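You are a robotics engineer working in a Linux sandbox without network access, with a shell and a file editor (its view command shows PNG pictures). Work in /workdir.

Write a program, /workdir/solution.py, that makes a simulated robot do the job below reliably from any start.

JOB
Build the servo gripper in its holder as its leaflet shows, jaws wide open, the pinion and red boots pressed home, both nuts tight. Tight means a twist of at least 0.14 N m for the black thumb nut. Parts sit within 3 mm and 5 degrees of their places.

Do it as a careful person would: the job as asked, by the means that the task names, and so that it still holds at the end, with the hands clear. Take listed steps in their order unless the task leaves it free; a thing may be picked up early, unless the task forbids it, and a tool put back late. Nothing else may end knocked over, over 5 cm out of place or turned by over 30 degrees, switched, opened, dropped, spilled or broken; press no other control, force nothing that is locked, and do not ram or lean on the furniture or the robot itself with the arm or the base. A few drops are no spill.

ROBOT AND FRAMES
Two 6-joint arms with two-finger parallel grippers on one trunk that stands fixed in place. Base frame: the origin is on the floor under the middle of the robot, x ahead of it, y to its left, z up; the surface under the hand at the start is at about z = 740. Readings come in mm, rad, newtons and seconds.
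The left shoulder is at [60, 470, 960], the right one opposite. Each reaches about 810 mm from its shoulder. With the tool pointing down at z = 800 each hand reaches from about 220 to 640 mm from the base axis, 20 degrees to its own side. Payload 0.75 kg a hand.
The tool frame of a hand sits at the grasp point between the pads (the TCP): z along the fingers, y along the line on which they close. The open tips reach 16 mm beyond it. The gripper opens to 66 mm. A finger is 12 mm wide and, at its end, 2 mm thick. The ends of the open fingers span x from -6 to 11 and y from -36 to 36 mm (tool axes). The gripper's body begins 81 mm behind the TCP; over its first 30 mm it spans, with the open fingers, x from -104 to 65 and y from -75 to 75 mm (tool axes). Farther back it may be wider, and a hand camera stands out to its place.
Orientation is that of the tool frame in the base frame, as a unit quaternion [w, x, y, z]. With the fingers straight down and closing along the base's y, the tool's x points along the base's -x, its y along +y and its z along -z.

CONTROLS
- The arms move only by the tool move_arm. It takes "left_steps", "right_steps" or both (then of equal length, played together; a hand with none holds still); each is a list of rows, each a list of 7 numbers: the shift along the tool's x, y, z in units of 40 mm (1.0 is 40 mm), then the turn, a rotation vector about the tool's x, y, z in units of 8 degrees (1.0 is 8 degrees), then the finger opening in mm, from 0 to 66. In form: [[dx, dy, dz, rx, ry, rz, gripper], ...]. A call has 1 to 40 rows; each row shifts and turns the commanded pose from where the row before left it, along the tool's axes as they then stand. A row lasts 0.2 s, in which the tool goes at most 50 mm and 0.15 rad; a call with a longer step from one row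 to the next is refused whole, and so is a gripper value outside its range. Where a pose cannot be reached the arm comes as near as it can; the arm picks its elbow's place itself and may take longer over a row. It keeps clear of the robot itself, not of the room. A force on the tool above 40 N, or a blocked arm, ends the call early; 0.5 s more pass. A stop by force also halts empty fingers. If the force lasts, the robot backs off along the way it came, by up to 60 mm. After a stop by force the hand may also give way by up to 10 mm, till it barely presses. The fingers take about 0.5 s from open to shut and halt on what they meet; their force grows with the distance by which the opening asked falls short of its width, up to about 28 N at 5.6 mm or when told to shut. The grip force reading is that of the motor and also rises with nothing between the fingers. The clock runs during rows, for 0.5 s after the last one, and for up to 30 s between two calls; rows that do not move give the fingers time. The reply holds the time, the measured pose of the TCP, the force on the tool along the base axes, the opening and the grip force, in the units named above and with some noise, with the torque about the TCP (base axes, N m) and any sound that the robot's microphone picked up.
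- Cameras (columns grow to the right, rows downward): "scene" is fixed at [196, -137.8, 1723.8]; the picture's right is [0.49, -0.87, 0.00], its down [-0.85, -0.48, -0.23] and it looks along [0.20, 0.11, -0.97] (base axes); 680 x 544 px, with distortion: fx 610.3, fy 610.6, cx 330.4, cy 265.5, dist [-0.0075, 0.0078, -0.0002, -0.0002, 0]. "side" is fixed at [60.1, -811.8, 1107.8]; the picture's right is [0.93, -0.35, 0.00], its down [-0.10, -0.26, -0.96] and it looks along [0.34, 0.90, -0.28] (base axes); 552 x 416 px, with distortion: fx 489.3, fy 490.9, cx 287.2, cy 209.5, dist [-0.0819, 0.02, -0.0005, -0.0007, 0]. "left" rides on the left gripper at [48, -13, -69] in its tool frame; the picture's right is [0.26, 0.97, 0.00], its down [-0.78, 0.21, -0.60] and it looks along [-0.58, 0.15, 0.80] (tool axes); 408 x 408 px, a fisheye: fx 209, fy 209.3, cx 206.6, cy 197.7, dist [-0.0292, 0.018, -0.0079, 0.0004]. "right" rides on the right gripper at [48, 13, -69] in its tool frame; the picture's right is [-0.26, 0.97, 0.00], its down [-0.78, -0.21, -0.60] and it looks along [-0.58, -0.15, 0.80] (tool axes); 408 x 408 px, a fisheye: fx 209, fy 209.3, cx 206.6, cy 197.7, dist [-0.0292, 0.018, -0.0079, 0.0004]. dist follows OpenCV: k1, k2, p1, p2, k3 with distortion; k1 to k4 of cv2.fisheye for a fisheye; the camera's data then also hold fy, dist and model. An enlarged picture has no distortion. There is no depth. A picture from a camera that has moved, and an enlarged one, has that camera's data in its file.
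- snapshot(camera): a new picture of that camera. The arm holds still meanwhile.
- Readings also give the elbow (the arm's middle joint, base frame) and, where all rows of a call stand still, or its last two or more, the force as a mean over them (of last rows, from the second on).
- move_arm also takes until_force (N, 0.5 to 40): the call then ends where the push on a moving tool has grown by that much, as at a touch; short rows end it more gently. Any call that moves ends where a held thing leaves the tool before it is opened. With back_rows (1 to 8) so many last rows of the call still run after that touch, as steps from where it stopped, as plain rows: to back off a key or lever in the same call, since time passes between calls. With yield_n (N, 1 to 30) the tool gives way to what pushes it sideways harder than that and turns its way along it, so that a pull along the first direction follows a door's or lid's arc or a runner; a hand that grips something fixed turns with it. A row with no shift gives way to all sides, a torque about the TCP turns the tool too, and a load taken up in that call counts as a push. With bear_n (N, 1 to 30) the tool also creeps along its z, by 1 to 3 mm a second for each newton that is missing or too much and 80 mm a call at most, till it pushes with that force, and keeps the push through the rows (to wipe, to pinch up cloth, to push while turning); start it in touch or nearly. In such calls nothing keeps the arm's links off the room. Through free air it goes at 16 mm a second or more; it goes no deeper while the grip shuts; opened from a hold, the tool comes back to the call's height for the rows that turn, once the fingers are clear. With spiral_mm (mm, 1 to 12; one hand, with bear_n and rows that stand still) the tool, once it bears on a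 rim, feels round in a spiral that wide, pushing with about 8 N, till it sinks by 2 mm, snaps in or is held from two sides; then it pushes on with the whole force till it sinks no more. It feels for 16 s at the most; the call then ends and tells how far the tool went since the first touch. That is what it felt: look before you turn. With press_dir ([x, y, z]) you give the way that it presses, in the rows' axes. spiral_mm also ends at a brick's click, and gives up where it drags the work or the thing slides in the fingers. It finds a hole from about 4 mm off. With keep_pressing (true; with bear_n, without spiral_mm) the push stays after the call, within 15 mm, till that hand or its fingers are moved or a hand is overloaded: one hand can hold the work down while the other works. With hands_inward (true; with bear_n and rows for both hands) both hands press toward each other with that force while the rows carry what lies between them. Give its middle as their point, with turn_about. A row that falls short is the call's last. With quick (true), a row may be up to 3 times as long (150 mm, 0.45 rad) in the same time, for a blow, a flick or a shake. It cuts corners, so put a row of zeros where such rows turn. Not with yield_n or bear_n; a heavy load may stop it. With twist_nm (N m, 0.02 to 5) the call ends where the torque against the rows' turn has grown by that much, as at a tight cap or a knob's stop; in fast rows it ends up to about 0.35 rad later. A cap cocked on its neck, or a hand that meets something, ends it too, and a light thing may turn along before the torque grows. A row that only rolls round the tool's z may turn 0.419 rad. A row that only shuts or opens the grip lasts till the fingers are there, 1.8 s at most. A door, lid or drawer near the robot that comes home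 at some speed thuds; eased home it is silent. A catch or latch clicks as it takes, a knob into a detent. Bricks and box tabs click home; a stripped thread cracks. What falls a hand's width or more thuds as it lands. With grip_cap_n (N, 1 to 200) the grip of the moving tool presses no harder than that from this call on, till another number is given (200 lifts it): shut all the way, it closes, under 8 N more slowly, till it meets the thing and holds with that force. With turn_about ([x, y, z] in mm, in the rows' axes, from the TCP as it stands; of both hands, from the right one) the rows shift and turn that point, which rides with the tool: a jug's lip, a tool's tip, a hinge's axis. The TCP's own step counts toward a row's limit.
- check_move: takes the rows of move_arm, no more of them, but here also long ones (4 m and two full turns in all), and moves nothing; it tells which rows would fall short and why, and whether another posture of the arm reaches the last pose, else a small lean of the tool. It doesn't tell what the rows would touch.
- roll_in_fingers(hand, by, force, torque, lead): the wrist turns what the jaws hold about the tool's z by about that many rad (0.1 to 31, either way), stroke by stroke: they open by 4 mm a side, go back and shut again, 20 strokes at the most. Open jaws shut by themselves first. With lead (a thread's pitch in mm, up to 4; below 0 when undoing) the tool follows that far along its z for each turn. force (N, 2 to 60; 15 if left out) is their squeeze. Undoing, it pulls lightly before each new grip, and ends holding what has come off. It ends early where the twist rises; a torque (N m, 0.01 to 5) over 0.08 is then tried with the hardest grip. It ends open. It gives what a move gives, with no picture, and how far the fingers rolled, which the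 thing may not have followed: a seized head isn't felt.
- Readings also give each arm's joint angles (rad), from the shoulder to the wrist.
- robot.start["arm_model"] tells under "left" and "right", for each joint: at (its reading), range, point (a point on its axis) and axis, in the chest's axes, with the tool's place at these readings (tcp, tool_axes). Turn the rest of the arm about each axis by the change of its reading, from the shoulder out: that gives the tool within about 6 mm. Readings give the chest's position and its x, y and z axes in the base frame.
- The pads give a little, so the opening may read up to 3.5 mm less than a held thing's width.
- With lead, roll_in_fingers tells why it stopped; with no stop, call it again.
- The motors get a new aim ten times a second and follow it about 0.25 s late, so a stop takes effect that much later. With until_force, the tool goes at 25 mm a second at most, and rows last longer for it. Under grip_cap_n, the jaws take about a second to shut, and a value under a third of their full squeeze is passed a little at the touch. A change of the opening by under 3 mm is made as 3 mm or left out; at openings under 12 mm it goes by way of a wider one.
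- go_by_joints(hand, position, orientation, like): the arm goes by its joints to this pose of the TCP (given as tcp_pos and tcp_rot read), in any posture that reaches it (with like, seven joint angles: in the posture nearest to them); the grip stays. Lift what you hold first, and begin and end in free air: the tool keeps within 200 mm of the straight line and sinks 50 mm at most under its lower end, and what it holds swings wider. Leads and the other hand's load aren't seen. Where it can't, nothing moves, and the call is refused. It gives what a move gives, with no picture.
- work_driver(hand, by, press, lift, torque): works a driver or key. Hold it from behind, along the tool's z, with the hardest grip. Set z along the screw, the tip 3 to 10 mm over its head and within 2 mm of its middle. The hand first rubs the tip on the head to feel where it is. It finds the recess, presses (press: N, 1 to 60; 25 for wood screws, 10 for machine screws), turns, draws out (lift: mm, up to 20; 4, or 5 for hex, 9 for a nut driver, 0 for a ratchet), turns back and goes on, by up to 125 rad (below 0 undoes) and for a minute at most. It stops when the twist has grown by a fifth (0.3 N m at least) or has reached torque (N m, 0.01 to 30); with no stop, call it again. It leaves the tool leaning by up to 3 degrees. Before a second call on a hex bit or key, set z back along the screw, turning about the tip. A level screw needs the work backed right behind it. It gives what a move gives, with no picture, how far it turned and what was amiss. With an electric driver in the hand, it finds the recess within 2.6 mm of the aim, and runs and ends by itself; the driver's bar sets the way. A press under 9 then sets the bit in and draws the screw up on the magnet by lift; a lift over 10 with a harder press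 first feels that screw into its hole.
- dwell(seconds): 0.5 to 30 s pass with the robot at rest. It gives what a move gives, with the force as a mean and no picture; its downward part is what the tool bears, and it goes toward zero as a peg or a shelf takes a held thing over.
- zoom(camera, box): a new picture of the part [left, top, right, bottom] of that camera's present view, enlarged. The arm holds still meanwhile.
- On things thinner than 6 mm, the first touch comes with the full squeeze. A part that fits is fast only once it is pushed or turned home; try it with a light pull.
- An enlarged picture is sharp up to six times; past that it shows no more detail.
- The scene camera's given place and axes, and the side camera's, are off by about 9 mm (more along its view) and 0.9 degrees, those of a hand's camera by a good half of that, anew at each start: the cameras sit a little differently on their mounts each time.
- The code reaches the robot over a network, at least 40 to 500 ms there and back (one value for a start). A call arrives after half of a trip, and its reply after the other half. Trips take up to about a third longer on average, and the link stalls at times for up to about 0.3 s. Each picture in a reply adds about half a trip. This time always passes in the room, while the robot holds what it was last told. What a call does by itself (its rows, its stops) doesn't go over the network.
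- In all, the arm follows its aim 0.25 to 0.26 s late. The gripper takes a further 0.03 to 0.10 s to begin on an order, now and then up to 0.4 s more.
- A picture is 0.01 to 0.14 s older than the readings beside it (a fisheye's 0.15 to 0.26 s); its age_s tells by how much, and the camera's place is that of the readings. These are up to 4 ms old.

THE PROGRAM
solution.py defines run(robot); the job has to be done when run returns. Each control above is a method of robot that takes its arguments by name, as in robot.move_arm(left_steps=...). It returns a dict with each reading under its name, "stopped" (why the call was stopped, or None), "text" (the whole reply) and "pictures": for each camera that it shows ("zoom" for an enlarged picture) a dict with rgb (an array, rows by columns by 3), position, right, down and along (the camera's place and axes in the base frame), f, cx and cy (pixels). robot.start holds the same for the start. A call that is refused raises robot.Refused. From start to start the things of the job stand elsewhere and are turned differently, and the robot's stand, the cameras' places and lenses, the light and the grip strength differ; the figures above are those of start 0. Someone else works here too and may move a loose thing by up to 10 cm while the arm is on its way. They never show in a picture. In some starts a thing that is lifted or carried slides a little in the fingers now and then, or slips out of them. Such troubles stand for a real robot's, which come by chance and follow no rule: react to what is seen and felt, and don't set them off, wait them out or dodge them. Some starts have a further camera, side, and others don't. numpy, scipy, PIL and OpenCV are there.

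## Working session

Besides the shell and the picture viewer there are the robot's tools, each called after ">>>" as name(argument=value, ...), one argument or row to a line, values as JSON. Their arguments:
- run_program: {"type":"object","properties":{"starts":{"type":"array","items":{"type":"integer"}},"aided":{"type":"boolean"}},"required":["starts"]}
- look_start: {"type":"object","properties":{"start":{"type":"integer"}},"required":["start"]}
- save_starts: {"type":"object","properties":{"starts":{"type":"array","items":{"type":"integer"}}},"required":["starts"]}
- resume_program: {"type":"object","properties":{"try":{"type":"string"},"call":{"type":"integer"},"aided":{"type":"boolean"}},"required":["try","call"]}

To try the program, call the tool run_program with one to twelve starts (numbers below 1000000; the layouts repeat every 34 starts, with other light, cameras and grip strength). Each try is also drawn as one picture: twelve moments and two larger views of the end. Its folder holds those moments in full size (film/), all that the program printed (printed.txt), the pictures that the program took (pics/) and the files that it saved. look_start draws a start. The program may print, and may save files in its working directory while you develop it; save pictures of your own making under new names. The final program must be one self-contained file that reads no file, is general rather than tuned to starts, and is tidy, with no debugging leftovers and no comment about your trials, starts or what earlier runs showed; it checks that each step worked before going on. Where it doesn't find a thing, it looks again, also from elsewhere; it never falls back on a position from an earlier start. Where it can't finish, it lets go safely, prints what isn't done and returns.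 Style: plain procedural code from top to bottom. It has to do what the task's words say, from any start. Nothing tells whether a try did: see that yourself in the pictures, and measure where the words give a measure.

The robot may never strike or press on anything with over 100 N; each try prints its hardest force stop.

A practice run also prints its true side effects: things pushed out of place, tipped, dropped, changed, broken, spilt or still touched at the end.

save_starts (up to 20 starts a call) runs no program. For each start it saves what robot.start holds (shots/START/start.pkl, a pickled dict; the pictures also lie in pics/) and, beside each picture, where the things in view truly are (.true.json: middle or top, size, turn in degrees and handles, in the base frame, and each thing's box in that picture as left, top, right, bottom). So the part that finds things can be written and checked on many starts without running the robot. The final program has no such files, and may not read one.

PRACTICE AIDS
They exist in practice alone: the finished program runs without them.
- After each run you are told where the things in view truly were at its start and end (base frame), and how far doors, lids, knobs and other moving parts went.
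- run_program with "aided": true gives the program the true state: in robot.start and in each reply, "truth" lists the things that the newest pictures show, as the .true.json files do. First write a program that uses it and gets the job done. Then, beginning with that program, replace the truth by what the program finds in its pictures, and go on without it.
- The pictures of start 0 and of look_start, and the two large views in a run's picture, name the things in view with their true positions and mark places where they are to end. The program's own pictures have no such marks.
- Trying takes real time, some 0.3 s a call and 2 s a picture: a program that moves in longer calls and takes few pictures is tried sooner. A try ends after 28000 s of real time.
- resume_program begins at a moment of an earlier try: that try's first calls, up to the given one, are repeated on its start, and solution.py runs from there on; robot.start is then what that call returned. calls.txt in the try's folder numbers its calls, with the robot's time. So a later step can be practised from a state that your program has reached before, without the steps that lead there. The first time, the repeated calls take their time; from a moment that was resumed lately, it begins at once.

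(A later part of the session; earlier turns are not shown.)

>>> run_program(
  starts=[4,5,6,7,8,11,12,13,15,16,18,19],
  aided=true,
)

```text
start 4: the program ran to its end; ended at 1736 s after 1031 calls; force stops 0; side effects: none; picture: runs/029_start4/film.png
truly, at the start (base frame, mm): gripper servo middle [351.0, -174.0, 761.0], turned -81.0 degrees; guide plate middle [561.0, 111.0, 746.0], turned 19.0 degrees; gripper cover middle [561.0, -126.0, 744.0], turned -41.0 degrees; rack jaw middle [412.0, -67.0, 765.0], turned 21.0 degrees; rack jaw middle [366.0, 22.0, 765.0], turned -112.0 degrees; pinion middle [470.0, -214.0, 752.0], turned -145.0 degrees; finger boot middle [459.0, 128.0, 749.0], turned 67.0 degrees; black thumb nut middle [335.0, -107.0, 748.0], turned -160.0 degrees; finger boot middle [317.0, 101.0, 749.0], turned 92.0 degrees; black thumb nut middle [641.0, -72.0, 748.0], turned 122.0 degrees; battery middle [378.0, -275.0, 747.0], turned -86.0 degrees; battery middle [336.0, -275.0, 747.0], turned -93.0 degrees; gripper housing middle [535.0, -5.0, 778.0], turned -90.0 degrees; yellow gear motor middle [455.0, -275.0, 751.0], turned -90.0 degrees; rover wheel middle [456.0, -355.0, 771.0], turned 0.0 degrees; bumper middle [353.0, -385.0, 749.0], turned -96.0 degrees
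truly, at the end (base frame, mm): gripper servo middle [535.0, -14.0, 769.0], turned -90.0 degrees; guide plate middle [535.0, -4.0, 792.0], turned 90.0 degrees; gripper cover middle [534.0, -5.0, 802.0], turned -90.0 degrees; rack jaw middle [541.0, -19.0, 814.0], turned -90.0 degrees; rack jaw middle [529.0, 11.0, 814.0], turned 90.0 degrees; pinion middle [535.0, -4.0, 798.0], turned -60.0 degrees; finger boot middle [535.0, 36.0, 831.0], turned 91.0 degrees; black thumb nut middle [568.0, -4.0, 814.0], turned 35.0 degrees; finger boot middle [535.0, -44.0, 831.0], turned -90.0 degrees; black thumb nut middle [502.0, -4.0, 814.0], turned 77.0 degrees; spacer sleeve middle [360.0, -470.0, 754.0], turned 90.0 degrees; spacer sleeve middle [366.0, -520.0, 754.0], turned 90.0 degrees; bumper middle [353.0, -385.0, 749.0], turned -96.0 degrees; spacer sleeve middle [360.0, -570.0, 754.0], turned 90.0 degrees; rover wheel middle [456.0, -355.0, 771.0], turned 0.0 degrees; battery middle [336.0, -275.0, 747.0], turned -93.0 degrees
The gripper is built.

start 5: the program ran to its end; ended at 1231 s after 799 calls; force stops 0; side effects: none; picture: runs/029_start5/film.png
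truly, at the start (base frame, mm): gripper servo middle [515.0, -15.0, 761.0], turned -161.0 degrees; guide plate middle [530.0, 284.0, 746.0], turned 174.0 degrees; gripper cover middle [424.0, 45.0, 744.0], turned -82.0 degrees; rack jaw middle [378.0, 118.0, 765.0], turned 25.0 degrees; rack jaw middle [295.0, 140.0, 765.0], turned 83.0 degrees; pinion middle [391.0, -44.0, 752.0], turned 114.0 degrees; finger boot middle [335.0, 5.0, 749.0], turned 18.0 degrees; black thumb nut middle [577.0, 54.0, 748.0], turned -40.0 degrees; finger boot middle [513.0, 43.0, 749.0], turned 4.0 degrees; black thumb nut middle [245.0, 263.0, 748.0], turned -110.0 degrees; gripper housing middle [485.0, 145.0, 778.0], turned -90.0 degrees; battery middle [286.0, -125.0, 747.0], turned -93.0 degrees; battery middle [328.0, -125.0, 747.0], turned -86.0 degrees; rover wheel middle [406.0, -205.0, 771.0], turned 0.0 degrees; yellow gear motor middle [405.0, -125.0, 751.0], turned -90.0 degrees; bumper middle [303.0, -235.0, 749.0], turned -96.0 degrees
truly, at the end (base frame, mm): gripper servo middle [485.0, 134.0, 769.0], turned -90.0 degrees; guide plate middle [485.0, 145.0, 792.0], turned 90.0 degrees; gripper cover middle [484.0, 144.0, 802.0], turned -90.0 degrees; rack jaw middle [492.0, 129.0, 814.0], turned -90.0 degrees; rack jaw middle [479.0, 160.0, 814.0], turned 90.0 degrees; pinion middle [485.0, 144.0, 798.0], turned 90.0 degrees; finger boot middle [486.0, 104.0, 831.0], turned 90.0 degrees; black thumb nut middle [518.0, 145.0, 814.0], turned 142.0 degrees; finger boot middle [485.0, 185.0, 831.0], turned 90.0 degrees; black thumb nut middle [452.0, 145.0, 814.0], turned -34.0 degrees; spacer sleeve middle [310.0, -420.0, 754.0], turned 90.0 degrees; spacer sleeve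 middle [316.0, -370.0, 754.0], turned 90.0 degrees; spacer sleeve middle [310.0, -320.0, 754.0], turned 90.0 degrees; rover chassis middle [480.0, -370.0, 780.0], turned -90.0 degrees; bumper middle [303.0, -235.0, 749.0], turned -96.0 degrees; rover wheel middle [406.0, -205.0, 771.0], turned 0.0 degrees
The gripper is built.

start 6: the program ran to its end; ended at 1864 s after 1074 calls; force stops 0; side effects: none; picture: runs/029_start6/film.png
truly, at the start (base frame, mm): gripper servo middle [284.0, -4.0, 761.0], turned 27.0 degrees; guide plate middle [410.0, 127.0, 746.0], turned -15.0 degrees; gripper cover middle [375.0, 2.0, 744.0], turned -138.0 degrees; rack jaw middle [283.0, -114.0, 765.0], turned -113.0 degrees; rack jaw middle [290.0, 87.0, 765.0], turned -107.0 degrees; pinion middle [428.0, -101.0, 752.0], turned -39.0 degrees; finger boot middle [512.0, -130.0, 749.0], turned -58.0 degrees; black thumb nut middle [551.0, 89.0, 748.0], turned -120.0 degrees; finger boot middle [583.0, 14.0, 749.0], turned 71.0 degrees; black thumb nut middle [375.0, -84.0, 748.0], turned -36.0 degrees; battery middle [328.0, -275.0, 747.0], turned -86.0 degrees; battery middle [286.0, -275.0, 747.0], turned -93.0 degrees; yellow gear motor middle [405.0, -275.0, 751.0], turned -90.0 degrees; gripper housing middle [485.0, -5.0, 778.0], turned -90.0 degrees; rover wheel middle [406.0, -355.0, 771.0], turned 0.0 degrees; bumper middle [303.0, -385.0, 749.0], turned -96.0 degrees
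truly, at the end (base frame, mm): gripper servo middle [485.0, -15.0, 769.0], turned -90.0 degrees; guide plate middle [485.0, -4.0, 792.0], turned -90.0 degrees; gripper cover middle [484.0, -5.0, 802.0], turned -90.0 degrees; rack jaw middle [479.0, 11.0, 814.0], turned 90.0 degrees; rack jaw middle [491.0, -19.0, 814.0], turned -90.0 degrees; pinion middle [485.0, -5.0, 798.0], turned -105.0 degrees; finger boot middle [485.0, 36.0, 831.0], turned 90.0 degrees; black thumb nut middle [452.0, -5.0, 814.0], turned -79.0 degrees; finger boot middle [485.0, -44.0, 831.0], turned -90.0 degrees; black thumb nut middle [518.0, -5.0, 814.0], turned 27.0 degrees; spacer sleeve middle [310.0, -470.0, 754.0], turned 90.0 degrees; spacer sleeve middle [316.0, -520.0, 754.0], turned 90.0 degrees; spacer sleeve middle [310.0, -570.0, 754.0], turned 90.0 degrees; bumper middle [303.0, -385.0, 749.0], turned -96.0 degrees; rover wheel middle [406.0, -355.0, 771.0], turned 0.0 degrees; rover chassis middle [480.0, -520.0, 780.0], turned -90.0 degrees
The gripper is built.

start 7: the program ran to its end; ended at 1745 s after 935 calls; force stops 0; side effects: none; picture: runs/029_start7/film.png
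truly, at the start (base frame, mm): gripper servo middle [442.0, -216.0, 761.0], turned -120.0 degrees; guide plate middle [464.0, 88.0, 746.0], turned -159.0 degrees; gripper cover middle [328.0, -224.0, 744.0], turned -134.0 degrees; rack jaw middle [646.0, -13.0, 765.0], turned -75.0 degrees; rack jaw middle [345.0, 95.0, 765.0], turned -114.0 degrees; pinion middle [561.0, -228.0, 752.0], turned -68.0 degrees; finger boot middle [304.0, -43.0, 749.0], turned 79.0 degrees; black thumb nut middle [422.0, -93.0, 748.0], turned -108.0 degrees; finger boot middle [513.0, -165.0, 749.0], turned 31.0 degrees; black thumb nut middle [409.0, -4.0, 748.0], turned 36.0 degrees; gripper housing middle [535.0, -55.0, 778.0], turned -90.0 degrees; battery middle [378.0, -325.0, 747.0], turned -86.0 degrees; yellow gear motor middle [455.0, -325.0, 751.0], turned -90.0 degrees; battery middle [336.0, -325.0, 747.0], turned -93.0 degrees; rover wheel middle [456.0, -405.0, 771.0], turned 0.0 degrees; bumper middle [353.0, -435.0, 749.0], turned -96.0 degrees
truly, at the end (base frame, mm): gripper servo middle [535.0, -65.0, 769.0], turned -90.0 degrees; guide plate middle [535.0, -55.0, 792.0], turned -90.0 degrees; gripper cover middle [534.0, -55.0, 802.0], turned 90.0 degrees; rack jaw middle [541.0, -70.0, 814.0], turned -90.0 degrees; rack jaw middle [529.0, -41.0, 814.0], turned 89.0 degrees; pinion middle [535.0, -55.0, 798.0], turned -45.0 degrees; finger boot middle [535.0, -95.0, 831.0], turned -91.0 degrees; black thumb nut middle [568.0, -55.0, 814.0], turned -48.0 degrees; finger boot middle [535.0, -16.0, 831.0], turned -91.0 degrees; black thumb nut middle [502.0, -55.0, 814.0], turned 84.0 degrees; bumper middle [353.0, -435.0, 749.0], turned -96.0 degrees; spacer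 sleeve middle [360.0, -520.0, 754.0], turned 90.0 degrees; spacer sleeve middle [366.0, -570.0, 754.0], turned 90.0 degrees; rover wheel middle [456.0, -405.0, 771.0], turned 0.0 degrees; battery middle [336.0, -325.0, 747.0], turned -93.0 degrees; spacer sleeve middle [360.0, -620.0, 754.0], turned 90.0 degrees
The gripper is built.

start 8: the program ran to its end; ended at 1750 s after 967 calls; force stops 0; side effects: none; picture: runs/029_start8/film.png
truly, at the start (base frame, mm): gripper servo middle [370.0, 6.0, 761.0], turned 152.0 degrees; guide plate middle [502.0, 174.0, 746.0], turned -177.0 degrees; gripper cover middle [566.0, -118.0, 744.0], turned -99.0 degrees; rack jaw middle [389.0, 195.0, 765.0], turned -139.0 degrees; rack jaw middle [357.0, 111.0, 765.0], turned 41.0 degrees; pinion middle [559.0, -35.0, 752.0], turned -14.0 degrees; finger boot middle [289.0, 6.0, 749.0], turned -174.0 degrees; black thumb nut middle [384.0, -76.0, 748.0], turned 70.0 degrees; finger boot middle [370.0, -148.0, 749.0], turned -160.0 degrees; black thumb nut middle [305.0, -55.0, 748.0], turned -122.0 degrees; battery middle [328.0, -225.0, 747.0], turned -86.0 degrees; battery middle [286.0, -225.0, 747.0], turned -93.0 degrees; gripper housing middle [485.0, 45.0, 778.0], turned -90.0 degrees; yellow gear motor middle [405.0, -225.0, 751.0], turned -90.0 degrees; rover wheel middle [406.0, -305.0, 771.0], turned 0.0 degrees; bumper middle [303.0, -335.0, 749.0], turned -96.0 degrees
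truly, at the end (base frame, mm): gripper servo middle [485.0, 35.0, 769.0], turned -90.0 degrees; guide plate middle [485.0, 45.0, 792.0], turned 90.0 degrees; gripper cover middle [484.0, 45.0, 802.0], turned -90.0 degrees; rack jaw middle [491.0, 31.0, 814.0], turned -89.0 degrees; rack jaw middle [479.0, 61.0, 814.0], turned 90.0 degrees; pinion middle [485.0, 45.0, 798.0], turned -15.0 degrees; finger boot middle [485.0, 86.0, 831.0], turned 90.0 degrees; black thumb nut middle [452.0, 45.0, 814.0], turned 96.0 degrees; finger boot middle [485.0, 6.0, 831.0], turned -89.0 degrees; black thumb nut middle [518.0, 45.0, 814.0], turned -166.0 degrees; spacer sleeve middle [316.0, -470.0, 754.0], turned 90.0 degrees; spacer sleeve middle [310.0, -420.0, 754.0], turned 90.0 degrees; spacer sleeve middle [310.0, -520.0, 754.0], turned 90.0 degrees; bumper middle [303.0, -335.0, 749.0], turned -96.0 degrees; rover chassis middle [480.0, -470.0, 780.0], turned -90.0 degrees; rover wheel middle [406.0, -305.0, 771.0], turned 0.0 degrees
The gripper is built.

start 11: the program ran to its end; ended at 1403 s after 908 calls; force stops 0; side effects: none; picture: runs/029_start11/film.png
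truly, at the start (base frame, mm): gripper servo middle [588.0, 18.0, 761.0], turned -37.0 degrees; guide plate middle [525.0, 187.0, 746.0], turned -88.0 degrees; gripper cover middle [407.0, -147.0, 744.0], turned -165.0 degrees; rack jaw middle [359.0, 139.0, 765.0], turned 172.0 degrees; rack jaw middle [318.0, 67.0, 765.0], turned -32.0 degrees; pinion middle [488.0, -68.0, 752.0], turned 6.0 degrees; finger boot middle [265.0, -53.0, 749.0], turned 171.0 degrees; black thumb nut middle [352.0, 5.0, 748.0], turned 51.0 degrees; finger boot middle [590.0, 100.0, 749.0], turned -159.0 degrees; black thumb nut middle [338.0, -88.0, 748.0], turned -105.0 degrees; gripper housing middle [485.0, 45.0, 778.0], turned -90.0 degrees; battery middle [286.0, -225.0, 747.0], turned -93.0 degrees; battery middle [328.0, -225.0, 747.0], turned -86.0 degrees; yellow gear motor middle [405.0, -225.0, 751.0], turned -90.0 degrees; rover wheel middle [406.0, -305.0, 771.0], turned 0.0 degrees; bumper middle [303.0, -335.0, 749.0], turned -96.0 degrees
truly, at the end (base frame, mm): gripper servo middle [485.0, 35.0, 769.0], turned -90.0 degrees; guide plate middle [485.0, 45.0, 792.0], turned -90.0 degrees; gripper cover middle [484.0, 45.0, 802.0], turned -90.0 degrees; rack jaw middle [491.0, 30.0, 814.0], turned -89.0 degrees; rack jaw middle [479.0, 60.0, 814.0], turned 90.0 degrees; pinion middle [485.0, 45.0, 798.0], turned 30.0 degrees; finger boot middle [485.0, 5.0, 831.0], turned -89.0 degrees; black thumb nut middle [518.0, 45.0, 814.0], turned -50.0 degrees; finger boot middle [485.0, 85.0, 831.0], turned 91.0 degrees; black thumb nut middle [452.0, 45.0, 814.0], turned -3.0 degrees; spacer sleeve middle [316.0, -470.0, 754.0], turned 90.0 degrees; spacer sleeve middle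 [310.0, -520.0, 754.0], turned 90.0 degrees; spacer sleeve middle [310.0, -420.0, 754.0], turned 90.0 degrees; bumper middle [303.0, -335.0, 749.0], turned -96.0 degrees; rover chassis middle [480.0, -470.0, 780.0], turned -90.0 degrees; rover wheel middle [406.0, -305.0, 771.0], turned 0.0 degrees
The gripper is built.

start 12: the program ran to its end; ended at 1349 s after 892 calls; force stops 0; side effects: none; picture: runs/029_start12/film.png
truly, at the start (base frame, mm): gripper servo middle [301.0, -257.0, 761.0], turned 148.0 degrees; guide plate middle [557.0, 80.0, 746.0], turned 78.0 degrees; gripper cover middle [529.0, -166.0, 744.0], turned -78.0 degrees; rack jaw middle [331.0, -4.0, 765.0], turned -85.0 degrees; rack jaw middle [452.0, 85.0, 765.0], turned 73.0 degrees; pinion middle [506.0, -251.0, 752.0], turned 106.0 degrees; finger boot middle [571.0, -255.0, 749.0], turned -108.0 degrees; black thumb nut middle [569.0, -37.0, 748.0], turned -123.0 degrees; finger boot middle [375.0, -113.0, 749.0], turned 109.0 degrees; black thumb nut middle [397.0, -43.0, 748.0], turned -88.0 degrees; rover wheel middle [406.0, -405.0, 771.0], turned 0.0 degrees; yellow gear motor middle [405.0, -325.0, 751.0], turned -90.0 degrees; battery middle [328.0, -325.0, 747.0], turned -86.0 degrees; battery middle [286.0, -325.0, 747.0], turned -93.0 degrees; bumper middle [303.0, -435.0, 749.0], turned -96.0 degrees; controller deck middle [546.0, -346.0, 750.0], turned -93.0 degrees
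truly, at the end (base frame, mm): gripper servo middle [485.0, -65.0, 769.0], turned -90.0 degrees; guide plate middle [486.0, -55.0, 792.0], turned 90.0 degrees; gripper cover middle [485.0, -55.0, 802.0], turned -90.0 degrees; rack jaw middle [491.0, -70.0, 814.0], turned -90.0 degrees; rack jaw middle [480.0, -40.0, 814.0], turned 90.0 degrees; pinion middle [485.0, -55.0, 798.0], turned -157.0 degrees; finger boot middle [486.0, -15.0, 831.0], turned -90.0 degrees; black thumb nut middle [452.0, -55.0, 814.0], turned 65.0 degrees; finger boot middle [485.0, -95.0, 831.0], turned -90.0 degrees; black thumb nut middle [518.0, -55.0, 814.0], turned -91.0 degrees; bumper middle [303.0, -435.0, 749.0], turned -96.0 degrees; spacer sleeve middle [310.0, -520.0, 754.0], turned 90.0 degrees; rover wheel middle [406.0, -405.0, 771.0], turned 0.0 degrees; spacer sleeve middle [316.0, -570.0, 754.0], turned 90.0 degrees; spacer sleeve middle [310.0, -620.0, 754.0], turned 90.0 degrees; battery middle [286.0, -325.0, 747.0], turned -93.0 degrees
The gripper is built.

start 13: the program ran to its end; ended at 1396 s after 864 calls; force stops 0; side effects: none; picture: runs/029_start13/film.png
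truly, at the start (base frame, mm): gripper servo middle [335.0, -252.0, 761.0], turned -72.0 degrees; guide plate middle [449.0, 81.0, 746.0], turned -98.0 degrees; gripper cover middle [569.0, -225.0, 744.0], turned -67.0 degrees; rack jaw middle [550.0, 50.0, 765.0], turned 174.0 degrees; rack jaw middle [291.0, 48.0, 765.0], turned 8.0 degrees; pinion middle [333.0, -69.0, 752.0], turned -17.0 degrees; finger boot middle [343.0, -139.0, 749.0], turned 179.0 degrees; black thumb nut middle [591.0, -104.0, 748.0], turned -140.0 degrees; finger boot middle [287.0, -47.0, 749.0], turned 153.0 degrees; black thumb nut middle [458.0, -268.0, 748.0], turned -179.0 degrees; rover wheel middle [406.0, -405.0, 771.0], turned 0.0 degrees; yellow gear motor middle [405.0, -325.0, 751.0], turned -90.0 degrees; controller deck middle [546.0, -346.0, 750.0], turned -93.0 degrees; gripper housing middle [485.0, -55.0, 778.0], turned -90.0 degrees; battery middle [328.0, -325.0, 747.0], turned -86.0 degrees; bumper middle [303.0, -435.0, 749.0], turned -96.0 degrees
truly, at the end (base frame, mm): gripper servo middle [485.0, -65.0, 769.0], turned -91.0 degrees; guide plate middle [485.0, -55.0, 792.0], turned -90.0 degrees; gripper cover middle [484.0, -55.0, 802.0], turned -91.0 degrees; rack jaw middle [479.0, -40.0, 814.0], turned 90.0 degrees; rack jaw middle [491.0, -70.0, 814.0], turned -90.0 degrees; pinion middle [485.0, -55.0, 798.0], turned -60.0 degrees; finger boot middle [486.0, -15.0, 831.0], turned -90.0 degrees; black thumb nut middle [452.0, -55.0, 814.0], turned 152.0 degrees; finger boot middle [485.0, -95.0, 831.0], turned -90.0 degrees; black thumb nut middle [518.0, -55.0, 814.0], turned -69.0 degrees; bumper middle [303.0, -435.0, 749.0], turned -96.0 degrees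; spacer sleeve middle [310.0, -520.0, 754.0], turned 90.0 degrees; rover wheel middle [406.0, -405.0, 771.0], turned 0.0 degrees; spacer sleeve middle [316.0, -570.0, 754.0], turned 90.0 degrees; spacer sleeve middle [310.0, -620.0, 754.0], turned 90.0 degrees; battery middle [286.0, -325.0, 747.0], turned -93.0 degrees
The gripper is built.

start 15: the program ran to its end; ended at 1511 s after 868 calls; force stops 0; side effects: none; picture: runs/029_start15/film.png
truly, at the start (base frame, mm): gripper servo middle [574.0, 47.0, 761.0], turned 17.0 degrees; guide plate middle [364.0, 0.0, 746.0], turned -96.0 degrees; gripper cover middle [428.0, -169.0, 744.0], turned -107.0 degrees; rack jaw middle [563.0, -176.0, 765.0], turned 53.0 degrees; rack jaw middle [300.0, -114.0, 765.0], turned -112.0 degrees; pinion middle [300.0, -201.0, 752.0], turned 34.0 degrees; finger boot middle [392.0, -239.0, 749.0], turned -21.0 degrees; black thumb nut middle [320.0, 114.0, 748.0], turned 141.0 degrees; finger boot middle [442.0, -270.0, 749.0], turned -92.0 degrees; black thumb nut middle [608.0, 100.0, 748.0], turned -99.0 degrees; rover wheel middle [406.0, -405.0, 771.0], turned 0.0 degrees; gripper housing middle [485.0, -55.0, 778.0], turned -90.0 degrees; yellow gear motor middle [405.0, -325.0, 751.0], turned -90.0 degrees; battery middle [328.0, -325.0, 747.0], turned -86.0 degrees; bumper middle [303.0, -435.0, 749.0], turned -96.0 degrees; controller deck middle [546.0, -346.0, 750.0], turned -93.0 degrees
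truly, at the end (base frame, mm): gripper servo middle [485.0, -65.0, 769.0], turned -90.0 degrees; guide plate middle [486.0, -55.0, 792.0], turned -90.0 degrees; gripper cover middle [485.0, -55.0, 802.0], turned -91.0 degrees; rack jaw middle [480.0, -40.0, 814.0], turned 90.0 degrees; rack jaw middle [492.0, -69.0, 814.0], turned -90.0 degrees; pinion middle [485.0, -55.0, 798.0], turned 165.0 degrees; finger boot middle [486.0, -94.0, 831.0], turned -90.0 degrees; black thumb nut middle [518.0, -55.0, 814.0], turned 33.0 degrees; finger boot middle [486.0, -15.0, 831.0], turned -90.0 degrees; black thumb nut middle [452.0, -55.0, 814.0], turned -115.0 degrees; spacer sleeve middle [310.0, -520.0, 754.0], turned 90.0 degrees; bumper middle [303.0, -435.0, 749.0], turned -96.0 degrees; rover wheel middle [406.0, -405.0, 771.0], turned 0.0 degrees; spacer sleeve middle [316.0, -570.0, 754.0], turned 90.0 degrees; spacer sleeve middle [310.0, -620.0, 754.0], turned 90.0 degrees; battery middle [286.0, -325.0, 747.0], turned -93.0 degrees
The gripper is built.

start 16: the program ran to its end; ended at 1606 s after 940 calls; force stops 0; side effects: none; picture: runs/029_start16/film.png
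truly, at the start (base frame, mm): gripper servo middle [423.0, -5.0, 761.0], turned 169.0 degrees; guide plate middle [350.0, -173.0, 746.0], turned 14.0 degrees; gripper cover middle [543.0, -205.0, 744.0], turned 175.0 degrees; rack jaw middle [333.0, 43.0, 765.0], turned -29.0 degrees; rack jaw middle [461.0, -191.0, 765.0], turned 167.0 degrees; pinion middle [647.0, -167.0, 752.0], turned -160.0 degrees; finger boot middle [609.0, -259.0, 749.0], turned -62.0 degrees; black thumb nut middle [465.0, 53.0, 748.0], turned 105.0 degrees; finger boot middle [390.0, -86.0, 749.0], turned 79.0 degrees; black thumb nut middle [559.0, 98.0, 748.0], turned -64.0 degrees; rover wheel middle [456.0, -405.0, 771.0], turned 0.0 degrees; yellow gear motor middle [455.0, -325.0, 751.0], turned -90.0 degrees; battery middle [378.0, -325.0, 747.0], turned -86.0 degrees; controller deck middle [596.0, -346.0, 750.0], turned -93.0 degrees; bumper middle [353.0, -435.0, 749.0], turned -96.0 degrees; battery middle [336.0, -325.0, 747.0], turned -93.0 degrees
truly, at the end (base frame, mm): gripper servo middle [536.0, -65.0, 769.0], turned -90.0 degrees; guide plate middle [536.0, -55.0, 792.0], turned 90.0 degrees; gripper cover middle [535.0, -55.0, 802.0], turned 89.0 degrees; rack jaw middle [530.0, -40.0, 814.0], turned 90.0 degrees; rack jaw middle [542.0, -69.0, 814.0], turned -91.0 degrees; pinion middle [536.0, -55.0, 798.0], turned -179.0 degrees; finger boot middle [536.0, -15.0, 831.0], turned -90.0 degrees; black thumb nut middle [568.0, -55.0, 814.0], turned 107.0 degrees; finger boot middle [536.0, -94.0, 831.0], turned -91.0 degrees; black thumb nut middle [502.0, -55.0, 814.0], turned -113.0 degrees; bumper middle [353.0, -435.0, 749.0], turned -96.0 degrees; spacer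 sleeve middle [360.0, -520.0, 754.0], turned 90.0 degrees; spacer sleeve middle [366.0, -570.0, 754.0], turned 90.0 degrees; rover wheel middle [456.0, -405.0, 771.0], turned 0.0 degrees; battery middle [336.0, -325.0, 747.0], turned -93.0 degrees; spacer sleeve middle [360.0, -620.0, 754.0], turned 90.0 degrees
The gripper is built.

start 18: the program ran to its end; ended at 1865 s after 1277 calls; force stops 0; side effects: none; picture: runs/029_start18/film.png
truly, at the start (base frame, mm): gripper servo middle [439.0, -246.0, 761.0], turned -2.0 degrees; guide plate middle [591.0, 90.0, 746.0], turned -94.0 degrees; gripper cover middle [372.0, 21.0, 744.0], turned -107.0 degrees; rack jaw middle [419.0, -53.0, 765.0], turned 171.0 degrees; rack jaw middle [320.0, -149.0, 765.0], turned 64.0 degrees; pinion middle [400.0, -174.0, 752.0], turned 126.0 degrees; finger boot middle [564.0, -190.0, 749.0], turned 145.0 degrees; black thumb nut middle [336.0, 83.0, 748.0], turned 121.0 degrees; finger boot middle [317.0, -214.0, 749.0], turned -28.0 degrees; black thumb nut middle [621.0, -239.0, 748.0], turned 163.0 degrees; gripper housing middle [535.0, -55.0, 778.0], turned -90.0 degrees; battery middle [378.0, -325.0, 747.0], turned -86.0 degrees; yellow gear motor middle [455.0, -325.0, 751.0], turned -90.0 degrees; battery middle [336.0, -325.0, 747.0], turned -93.0 degrees; rover wheel middle [456.0, -405.0, 771.0], turned 0.0 degrees; bumper middle [353.0, -435.0, 749.0], turned -96.0 degrees
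truly, at the end (base frame, mm): gripper servo middle [535.0, -65.0, 769.0], turned -90.0 degrees; guide plate middle [536.0, -55.0, 792.0], turned -90.0 degrees; gripper cover middle [535.0, -55.0, 802.0], turned -90.0 degrees; rack jaw middle [529.0, -40.0, 814.0], turned 90.0 degrees; rack jaw middle [541.0, -70.0, 814.0], turned -90.0 degrees; pinion middle [535.0, -55.0, 798.0], turned -119.0 degrees; finger boot middle [535.0, -15.0, 831.0], turned -90.0 degrees; black thumb nut middle [568.0, -55.0, 814.0], turned 35.0 degrees; finger boot middle [536.0, -95.0, 831.0], turned -90.0 degrees; black thumb nut middle [502.0, -55.0, 814.0], turned -88.0 degrees; bumper middle [353.0, -435.0, 749.0], turned -96.0 degrees; spacer sleeve middle [360.0, -520.0, 754.0], turned 90.0 degrees; spacer sleeve middle [366.0, -570.0, 754.0], turned 90.0 degrees; rover wheel middle [456.0, -405.0, 771.0], turned 0.0 degrees; battery middle [336.0, -325.0, 747.0], turned -93.0 degrees; spacer sleeve middle [360.0, -620.0, 754.0], turned 90.0 degrees
The gripper is built.

start 19: the program ran to its end; ended at 2206 s after 1844 calls; force stops 0; side effects: none; picture: runs/029_start19/film.png
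truly, at the start (base frame, mm): gripper servo middle [426.0, -51.0, 761.0], turned -155.0 degrees; guide plate middle [653.0, 136.0, 746.0], turned -76.0 degrees; gripper cover middle [514.0, -184.0, 744.0], turned -46.0 degrees; rack jaw middle [492.0, 122.0, 765.0], turned -114.0 degrees; rack jaw middle [433.0, 118.0, 765.0], turned -98.0 degrees; pinion middle [681.0, -106.0, 752.0], turned -152.0 degrees; finger boot middle [570.0, -105.0, 749.0], turned -153.0 degrees; black thumb nut middle [390.0, 11.0, 748.0], turned -119.0 degrees; finger boot middle [388.0, -183.0, 749.0], turned 49.0 degrees; black thumb nut middle [378.0, 163.0, 748.0], turned 36.0 degrees; battery middle [386.0, -275.0, 747.0], turned -93.0 degrees; battery middle [428.0, -275.0, 747.0], turned -86.0 degrees; yellow gear motor middle [505.0, -275.0, 751.0], turned -90.0 degrees; bumper middle [403.0, -385.0, 749.0], turned -96.0 degrees; rover wheel middle [506.0, -355.0, 771.0], turned 0.0 degrees; gripper housing middle [585.0, -5.0, 778.0], turned -90.0 degrees
truly, at the end (base frame, mm): gripper servo middle [585.0, -15.0, 769.0], turned -90.0 degrees; guide plate middle [585.0, -5.0, 792.0], turned -90.0 degrees; gripper cover middle [584.0, -5.0, 802.0], turned 89.0 degrees; rack jaw middle [579.0, 10.0, 814.0], turned 90.0 degrees; rack jaw middle [590.0, -20.0, 814.0], turned -90.0 degrees; pinion middle [585.0, -5.0, 798.0], turned -120.0 degrees; finger boot middle [585.0, 35.0, 831.0], turned 90.0 degrees; black thumb nut middle [618.0, -5.0, 814.0], turned 149.0 degrees; finger boot middle [585.0, -45.0, 831.0], turned -90.0 degrees; black thumb nut middle [552.0, -5.0, 814.0], turned -25.0 degrees; spacer sleeve middle [410.0, -470.0, 754.0], turned 90.0 degrees;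 spacer sleeve middle [416.0, -520.0, 754.0], turned 90.0 degrees; bumper middle [403.0, -385.0, 749.0], turned -96.0 degrees; spacer sleeve middle [410.0, -570.0, 754.0], turned 90.0 degrees; rover wheel middle [506.0, -355.0, 771.0], turned 0.0 degrees; battery middle [386.0, -275.0, 747.0], turned -93.0 degrees
The gripper is built.
```

```bash
cd /workdir; for s in 4 5 6 7 8 11 12 13 15 16 18 19; do echo "== $s"; grep -E "FAILED|SLIPPED|END|Error|TEXT.*(thud|crack|left the|stopped)|cross " runs/029_start$s/log.txt | grep -v SHORT | cut -c1-150; done
```

```text
== 4
57 106 cross boot 2 [('3.87', array([467.2, 136.5, 749.3, 51.9, -78.8, 52. ])), ('2.96', array([457. , 114.9, 749.8, -84.7, -56.3, -86.3])), ('2.51', 
63 121 cross boot 2 [('4.14', array([319.3, 112.2, 751.4, 72. , -69.1, 70.5])), ('3.48', array([320.3, 88.5, 750.9, -66.4, -69.6, -68.1])), ('2.98', a
206 334 BUILD FAILED pinion loose [([536.0, -5.0, 798.0], -60.0, 0, [785.0, 810.0])]
214 354 cross pinion 2 [('3.37', array([539.5, -7. , 783.5, 0.2, 0.2, 0.2])), ('3.33', array([539.1, -7.4, 782.8, -0.6, 0.1, -0.3])), ('1.79', array([
1031 1733 END cpu 91
== 5
54 92 cross boot 2 [('3.98', array([344.2, 8.5, 748.1, 13.8, -89.7, 13.9])), ('3.22', array([321.8, 1.3, 747.4, -118. , -18.2, -117.7])), ('2.70', arr
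60 105 cross boot 2 [('3.97', array([523.7, 41.2, 747. , 2.4, -92. , 3. ])), ('3.17', array([500.8, 40. , 747.2, -124.5, -5.3, -126.2])), ('2.74', arr
799 1229 END cpu 93
== 6
55 106 cross boot 2 [('3.78', array([520.2, -140.6, 748.8, -45.7, -81.6, -45.7])), ('2.93', array([507.9, -120.6, 748.7, 93.1, -51.5, 91.8])), ('2.45'
61 121 cross boot 2 [('3.35', array([590.2, 22.4, 748.8, 55.1, -78.5, 54.5])), ('3.01', array([582.9, -1.1, 748.7, -84.2, -59.9, -83.5])), ('2.46', ar
365 586 TEXT stopped in row 6 (left hand): the held thing left the tool; the commanded pose is now the measured one
365 586 SLIPPED cover 0.0 [([337.0, 77.0, 744.0], 23.0, 180, [740.0, 748.0])]
375 607 cross cover 2 [('4.20', array([338.6, 76.8, 737.1, -0. , 0.7, 23. ])), ('3.99', array([338.6, 76.6, 737. , -1.1, -0.2, -156.9])), ('3.83', arr
852 1488 BUILD FAILED boot held [([512.0, -130.0, 749.0], -58.0, 90, [740.0, 759.0]), ([487.0, -45.0, 870.0], 89.0, 1, [858.0, 883.0])]
883 1544 PICK FAILED boot [([512.0, -130.0, 749.0], -58.0, 90, [740.0, 759.0]), ([333.0, -4.0, 749.0], 1.0, 90, [740.0, 759.0])]
892 1566 cross boot 2 [('4.35', array([346.3, -5.7, 747.3, -127.3, 0.2, 126.8])), ('4.31', array([346.3, -5.7, 747.3, -0.1, -90.2, -0.4])), ('3.54', a
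905 1595 PICK FAILED boot [([512.0, -130.0, 749.0], -58.0, 90, [740.0, 759.0]), ([333.0, -4.0, 749.0], 1.0, 90, [740.0, 759.0])]
914 1617 cross boot 2 [('4.30', array([346.4, -5.4, 747.8, -0. , -90.2, -0.5])), ('4.26', array([346.4, -5.4, 747.8, -127.2, 0.1, 126.8])), ('3.47', a
1074 1861 END cpu 128
== 7
56 115 cross boot 2 [('4.07', array([311.7, -30.1, 748.6, 62.3, -75.2, 60.9])), ('3.28', array([305.4, -53.5, 749.2, -76.8, -64. , -77.2])), ('2.59', 
62 131 cross boot 2 [('3.90', array([528.1, -158. , 747.9, 24.7, -89.3, 24.5])), ('2.83', array([508. , -170.3, 747.7, -110.9, -31.2, -109.1])), ('2.4
73 153 PICK FAILED rack [([637.0, -13.0, 791.0], -48.0, 5, [765.0, 817.0]), ([345.0, 95.0, 765.0], -114.0, 0, [740.0, 790.0])]
280 488 PICK FAILED rack [([541.0, -69.0, 814.0], -90.0, 0, [789.0, 839.0]), ([433.0, 76.0, 765.0], -109.0, 0, [740.0, 790.0])]
289 512 cross rack 2 [('3.59', array([422.3, 56. , 740.1, -0.2, 0. , -108.7])), ('3.58', array([422.3, 56. , 740.1, -0.2, 0. , -108.7])), ('1.47', arr
620 1140 PICK FAILED nut [([568.0, -55.0, 814.0], -50.0, 0, [806.0, 822.0]), ([413.0, -1.0, 748.0], 37.0, 0, [740.0, 756.0])]
631 1166 cross nut 2 [('3.62', array([415.7, -0.2, 740.9, -0.1, 0.7, -0.1])), ('3.60', array([416.9, -0.9, 741.2, -0.8, 0.1, -0.4])), ('2.89', array([
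935 1742 END cpu 103
== 8
55 110 cross boot 2 [('3.82', array([282.8, 3.7, 748.5, -124.2, -6.6, -124.7])), ('3.36', array([306.4, 6.1, 748.6, 4.4, -90.5, 4.9])), ('2.87', array
61 126 cross boot 2 [('3.65', array([362.5, -152. , 748.1, -117. , -20.2, -116.7])), ('3.04', array([384.4, -144.4, 747.7, 15.9, -89.4, 15.1])), ('2.9
112 219 PICK FAILED plate [([556.0, 186.0, 746.0], -177.0, 0, [740.0, 752.0])]
121 245 cross plate 2 [('3.85', array([561. , 183.3, 737.9, 0.1, 0.4, 2.1])), ('3.84', array([561. , 183.3, 737.9, 0.1, 0.4, 2.1])), ('2.73', array([5
130 263 PICK FAILED plate [([555.0, 186.0, 746.0], -178.0, 0, [740.0, 752.0])]
139 283 cross plate 2 [('3.85', array([560. , 183.3, 738.2, 0.1, 0.3, 2. ])), ('3.85', array([560. , 183.3, 738.2, 0.1, 0.3, 2. ])), ('2.72', array([5
776 1419 BUILD FAILED boot held [([289.0, 6.0, 749.0], -174.0, 90, [740.0, 759.0]), ([370.0, -148.0, 774.0], 25.0, 90, [765.0, 784.0])]
880 1604 BUILD FAILED boot held [([485.0, 77.0, 875.0], 89.0, 2, [862.0, 887.0]), ([485.0, 5.0, 831.0], -90.0, 0, [819.0, 843.0])]
967 1746 END cpu 117
== 11
55 94 cross boot 2 [('3.87', array([252.9, -49.8, 748.5, 122.4, -9.5, 122.6])), ('3.22', array([276.3, -53.6, 748.7, -7.3, -90.1, -7.1])), ('2.95', ar
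61 108 cross boot 2 [('3.71', array([577. , 101.6, 748.7, -114.7, -22.1, -116.6])), ('3.18', array([597.5, 109.5, 746.8, 16.3, -88.7, 16. ])), ('2.66'
162 228 PICK FAILED pinion [([559.0, -84.0, 752.0], 8.0, 0, [740.0, 765.0])]
171 245 cross pinion 2 [('3.89', array([558.5, -78.9, 738. , -0.6, 0.5, -6.8])), ('3.86', array([558.5, -78.9, 738. , -0.6, 0.5, -6.8])), ('2.05', arr
908 1402 END cpu 97
== 12
56 93 cross boot 2 [('3.62', array([367.3, -105.1, 748.7, 82.7, -59.9, 82.3])), ('3.23', array([374.4, -127.8, 749. , -58.4, -78.7, -55.7])), ('2.83',
62 106 cross boot 2 [('3.63', array([561.4, -271.1, 749.3, -81.3, -57.8, -88.6])), ('3.35', array([568.4, -250.4, 749.6, 55.6, -77.8, 55.2])), ('2.55'
64 113 PICK FAILED nut [([569.0, -37.0, 748.0], -123.0, 0, [740.0, 756.0]), ([397.0, -43.0, 748.0], -88.0, 0, [740.0, 756.0])]
892 1348 END cpu 102
== 13
54 95 cross boot 2 [('4.16', array([331.9, -138.5, 749. , 126.3, -1.8, 127.1])), ('3.41', array([355.6, -139. , 749. , -0.9, -90.3, -1.3])), ('2.98', 
60 109 cross boot 2 [('3.93', array([276.1, -40.3, 748.3, 111.7, -26.9, 113.2])), ('3.14', array([297.3, -50.9, 748.3, -20.8, -89. , -21.1])), ('2.38'
114 182 PICK FAILED plate [([383.0, 82.0, 746.0], -92.0, 0, [740.0, 752.0])]
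123 204 cross plate 2 [('4.06', array([383.9, 83.8, 738.5, 0.1, -0.2, 88.5])), ('4.06', array([383.9, 83.8, 738.5, 0.1, -0.2, 88.5])), ('2.57', array(
864 1394 END cpu 101
== 15
54 104 cross boot 2 [('3.92', array([404.9, -244.9, 748.9, -16.6, -89.7, -16.6])), ('2.96', array([382.7, -236.4, 748.2, 113.2, -21.3, 118. ])), ('2.3
60 118 cross boot 2 [('3.70', array([442.3, -283.7, 749.7, -70.3, -68.7, -70.8])), ('2.97', array([443.2, -259.9, 748.8, 67.8, -70.3, 67.9])), ('2.40'
386 590 PICK FAILED nut [([317.0, 48.0, 748.0], 136.0, 0, [740.0, 756.0]), ([608.0, 100.0, 748.0], -99.0, 0, [740.0, 756.0])]
395 612 cross nut 2 [('3.32', array([318.5, 46.6, 739.2, -0.6, -0.4, -0. ])), ('3.28', array([318.5, 46.6, 739.2, -0.8, -0.6, -0.1])), ('2.52', array(
868 1508 END cpu 92
== 16
54 107 cross boot 2 [('4.15', array([393.1, -74.8, 748.6, 61.7, -74.4, 61.8])), ('3.29', array([388.8, -98.1, 748.7, -76.6, -64.2, -77.3])), ('2.80', 
60 121 cross boot 2 [('3.68', array([617.3, -268.8, 748.3, -47.3, -80. , -48.7])), ('2.73', array([605.6, -247.8, 748.3, 90.6, -54.2, 89.1])), ('2.30'
130 243 PICK FAILED plate [([347.0, -224.0, 746.0], 15.0, 0, [740.0, 752.0])]
139 264 cross plate 2 [('3.77', array([348.1, -223.1, 738.1, -0.1, -0. , 15.6])), ('3.77', array([348.1, -223.1, 738.1, -0.1, -0.1, 15.6])), ('2.64', 
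940 1605 END cpu 98
== 18
57 97 cross boot 2 [('3.75', array([328.6, -219.9, 748.5, -21.6, -87.9, -22. ])), ('3.07', array([306.9, -210.1, 748.2, 112.3, -28.2, 111.3])), ('2.58
63 110 cross boot 2 [('3.27', array([556.5, -185.8, 747.9, 107.8, -33.7, 107.1])), ('2.96', array([576. , -199.3, 747.7, -27.1, -86.6, -27.3])), ('2.7
155 242 BUILD FAILED plate loose [([535.0, -55.0, 792.0], -89.0, 0, [785.0, 798.0])]
164 271 cross plate 2 [('3.45', array([537.1, -59.4, 785.3, -0. , 0.4, 91.1])), ('2.86', array([537.1, -59.3, 785.2, -0.1, 0.3, 91.1])), ('2.54', arra
377 520 BUILD FAILED plate held [([538.0, -50.0, 828.0], -87.0, 1, [821.0, 834.0])]
1277 1863 END cpu 125
== 19
58 93 cross boot 2 [('4.13', array([392.2, -171.8, 749.4, 38.5, -84.3, 37.9])), ('2.73', array([376.4, -189.7, 749.2, -96.6, -43.9, -99.2])), ('2.59',
64 106 cross boot 2 [('3.48', array([556.5, -109.2, 748.1, -112.6, -26.4, -112.8])), ('3.02', array([577.6, -98.7, 748.3, 20.5, -88.6, 20.7])), ('2.72
1844 2205 END cpu 123
```

View /workdir/runs/029_start19/film.png

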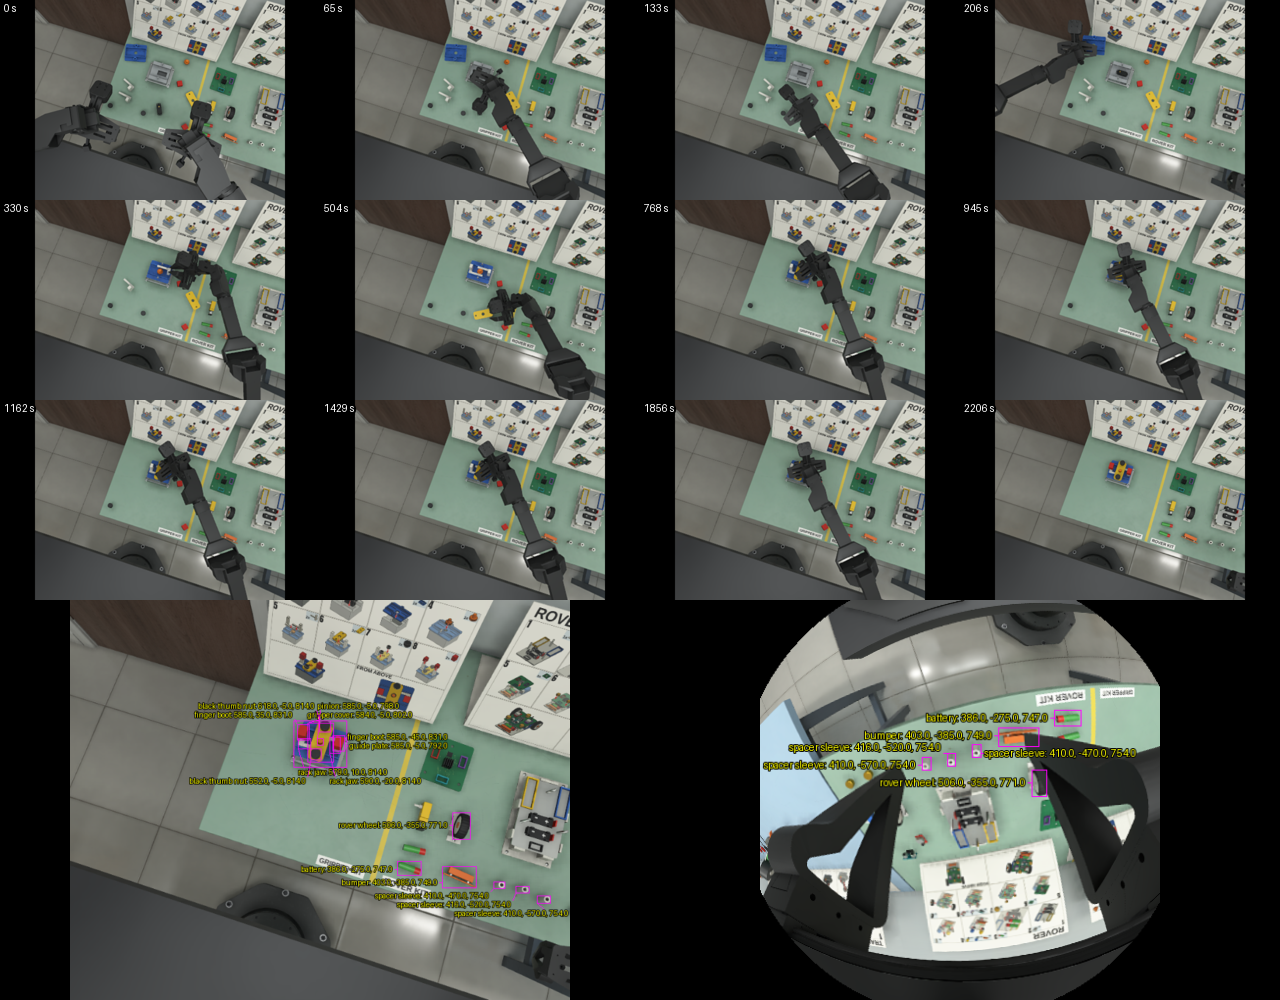

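```bash
cd /workdir && grep -E "STEP cover" runs/029_start6/log.txt | cut -c1-200; ls runs/029_start6/dbg | grep -E "^0(35|36|37|38)" | tr '\n' ' '; cat mont.py; sed -n '/^35[0-9] /,/^376 /p' runs/029_start6/log.txt | cut -c1-170 | head -40
```

```text
419 679 STEP cover [([485.0, -4.0, 802.0], -90.0, 180, [798.0, 806.0])] [([485.0, -5.0, 778.0], -90.0, 0, [744.0, 813.0])]
0351_125_refine.jpg 0352_126_built.jpg 0354_127_refine.jpg 0356_128_refine.jpg 0361_129_refine.jpg 0364_130_in_hand.jpg 0370_131_refine.jpg 0371_132_examine_cover_1.94.jpg 0375_133_cross_cover_4.20.jpg 0375_134_cross_cover_4.20.jpg 0375_135_cross_cover_4.20.jpg 0378_136_refine.jpg 0383_137_refine.jpg 0386_138_in_hand.jpg import sys, cv2, numpy as np
def mont(ims, cols, out, w=None):
    ims=[cv2.imread(i) if isinstance(i,str) else i for i in ims]
    if w: ims=[cv2.resize(i,(w,int(round(i.shape[0]*w/i.shape[1]))),interpolation=cv2.INTER_AREA if w<i.shape[1] else cv2.INTER_CUBIC) for i in ims]
    H=max(i.shape[0] for i in ims); W=max(i.shape[1] for i in ims)
    rows=(len(ims)+cols-1)//cols
    o=np.zeros((rows*H,cols*W,3),np.uint8)
    for k,i in enumerate(ims):
        o[k//cols*H:k//cols*H+i.shape[0],k%cols*W:k%cols*W+i.shape[1]]=i
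    cv2.imwrite(out,o)
if __name__=='__main__':
    mont(sys.argv[4:],int(sys.argv[2]),sys.argv[1],int(sys.argv[3]))
351 564 refine scene found 0.58 n 529 surprise 1.6 [-0.5 0.3 0.1 -0. -0. -0. ]
352 564 built rack scene found 0.68 n 254 [0.5 -0.4 0.9 0.1 0.1 -0.7]
352 564 jaw 40.14212706370731 [([480.0, 11.0, 814.0], 89.0, 0, [789.0, 839.0]), ([492.0, -19.0, 814.0], -90.0, 0, [789.0, 839.0])] []
352 564 STEP rack [([480.0, 11.0, 814.0], 89.0, 0, [789.0, 839.0]), ([492.0, -19.0, 814.0], -90.0, 0, [789.0, 839.0])] []
352 564 CHECKPOINT done rack cpu 56
354 564 refine scene found 0.60 n 511 surprise 0.4 [-0.2 0.1 0.1 -0. -0. -0. ]
354 564 fixtures 652.0 [array([210., 6.])]
354 564 plan cover part 0.0 seat 1.7 direct 2.8 best 2.8 left build at [0. 27. 5.] z [-0. -0.42 -0.91] x [-0. 0.91 -0.42] None
355 573 TRAVEL SHORT None (array([3.97, -2.36, 12.36]), array([-0.02, -0. , 0.01]))
356 573 refine left found 0.72 n 235 surprise 0.8 [-1.2 1.8 -0.3 0.3 0.1 0.3]
356 573 part cover True [-1. 1.2 0. 0. 0. 0.3]
358 577 sink 14 [-0.2 -1.7 1.8] [-0. 1. 3.]
359 578 sink 5 [0.7 -0.7 0.3] [-2. 2. 4.]
360 579 sink 0 [0.2 -0.5 0.8] [-1. 2. 3.]
361 579 refine left found 0.67 n 235 surprise 1.1 [-0.4 0.8 -0.4 0.3 0.1 0.1]
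361 579 part cover True [-0.3 0.3 0. 0. 0. 0.1]
362 581 gripped 35.3 36 [([375.0, 2.0, 744.0], -139.0, 0, [740.0, 748.0])]
362 581 slip [0.7 0.7 -1. -0.7 0.5 -0.1]
364 583 in hand found 0.61 n 213 [-0.5 0.1 0.1 -0.5 0. 0.3]
365 586 TEXT stopped in row 6 (left hand): the held thing left the tool; the commanded pose is now the measured one
365 586 SLIPPED cover 0.0 [([337.0, 77.0, 744.0], 23.0, 180, [740.0, 748.0])]
370 593 refine scene found 0.61 n 532 surprise 0.1 [-0.1 0.1 0.1 0. -0. -0. ]
370 593 candidates cover [('0.73', array([338., 77.])), ('0.33', array([327., 111.])), ('0.30', array([314., 90.])), ('0.03', array([384., 43.]))]
371 593 examine cover True [('1.94', array([338.1, 75.6, 738.1, 0.1, -0.1, 22.8])), ('1.75', array([336.8, 73. , 751.1, -3.8, -8.3, -157.9])), ('1.71', array([335.8, 75.4
372 603 TRAVEL SHORT None (array([-2.25, -8.37, 12.12]), array([-0.03, -0.02, 0. ]))
375 607 cross cover 2 [('4.20', array([338.6, 76.8, 737.1, -0. , 0.7, 23. ])), ('3.99', array([338.6, 76.6, 737. , -1.1, -0.2, -156.9])), ('3.83', array([338.6, 77. , 737
375 607 fixtures 652.0 [array([210., 6.])]
375 607 plan cover part 0.0 seat 1.7 direct 1.9 best 1.9 right build at [0. 27. 5.] z [-0. -0.42 -0.91] x [-0. -0.91 0.42] None
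377 620 TRAVEL SHORT None (array([1.72, 5.08, 18.14]), array([0.02, -0.01, -0. ]))
378 620 refine right found 0.88 n 243 surprise 0.1 [-0.2 -0.4 -0. -0. -0.1 -0.2]
378 620 part cover True [-0.3 -0.3 0. 0. 0. -0.2]
380 624 sink 14 [0.1 1.3 1.2] [-4. -5. 5.]
381 625 sink 5 [-0.8 -1.6 -3.3] [1. 1. 4.]
382 627 sink 0 [0.9 -0.1 1.3] [-5. -7. 2.]
383 627 refine right found 0.87 n 220 surprise 0.3 [0.4 0.4 0.3 0.1 -0.1 -0. ]
383 627 part cover True [0.1 0.3 0. 0. 0. -0. ]
384 629 gripped 35.3 36 [([337.0, 77.0, 744.0], 22.0, 180, [740.0, 748.0])]
384 629 slip [1.3 1.2 -1.6 -0.5 -0.6 -0. ]
386 631 in hand found 0.87 n 191 [-0.6 0.1 0.6 -0.3 0.2 0.9]
390 644 in hand found 0.85 n 194 [-0. -0. 0.1 0.1 -0. 0. ]
```

```bash
cd /workdir && ls runs/029_start6/pics | sed -n '135,175p' | tr '\n' ' '; ls runs/029_start6/pics | wc -l; grep -n "zoom" runs/029_start6/calls.txt | sed -n '1,3p'; grep -E "^ *(356|361|371|378|383|386)\b" runs/029_start6/calls.txt | cut -c1-200
```

```text
1060_zoom.json 1060_zoom.png 1063_zoom.json 1063_zoom.png 1071_zoom.json 1071_zoom.png 1074_zoom.json 1074_zoom.png 1075_zoom.json 1075_zoom.png 1076_zoom.json 1076_zoom.png 1077_zoom.json 1077_zoom.png 1078_zoom.json 1078_zoom.png 1080_zoom.json 1080_zoom.png 1085_zoom.json 1085_zoom.png 1090_zoom.json 1090_zoom.png 1093_zoom.json 1093_zoom.png 1094_zoom.json 1094_zoom.png 1095_zoom.json 1095_zoom.png 1097_zoom.json 1097_zoom.png 1098_zoom.json 1098_zoom.png 109_zoom.json 109_zoom.png 1103_zoom.json 1103_zoom.png 1104_zoom.json 1104_zoom.png 1105_zoom.json 1105_zoom.png 1118_zoom.json 580
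3:3 6.9 s zoom
4:4 9.3 s zoom
5:5 10.4 s zoom
356 573.6 s zoom
361 579.5 s zoom
371 595.2 s zoom
378 620.6 s zoom
383 626.9 s zoom
386 631.1 s zoom
```

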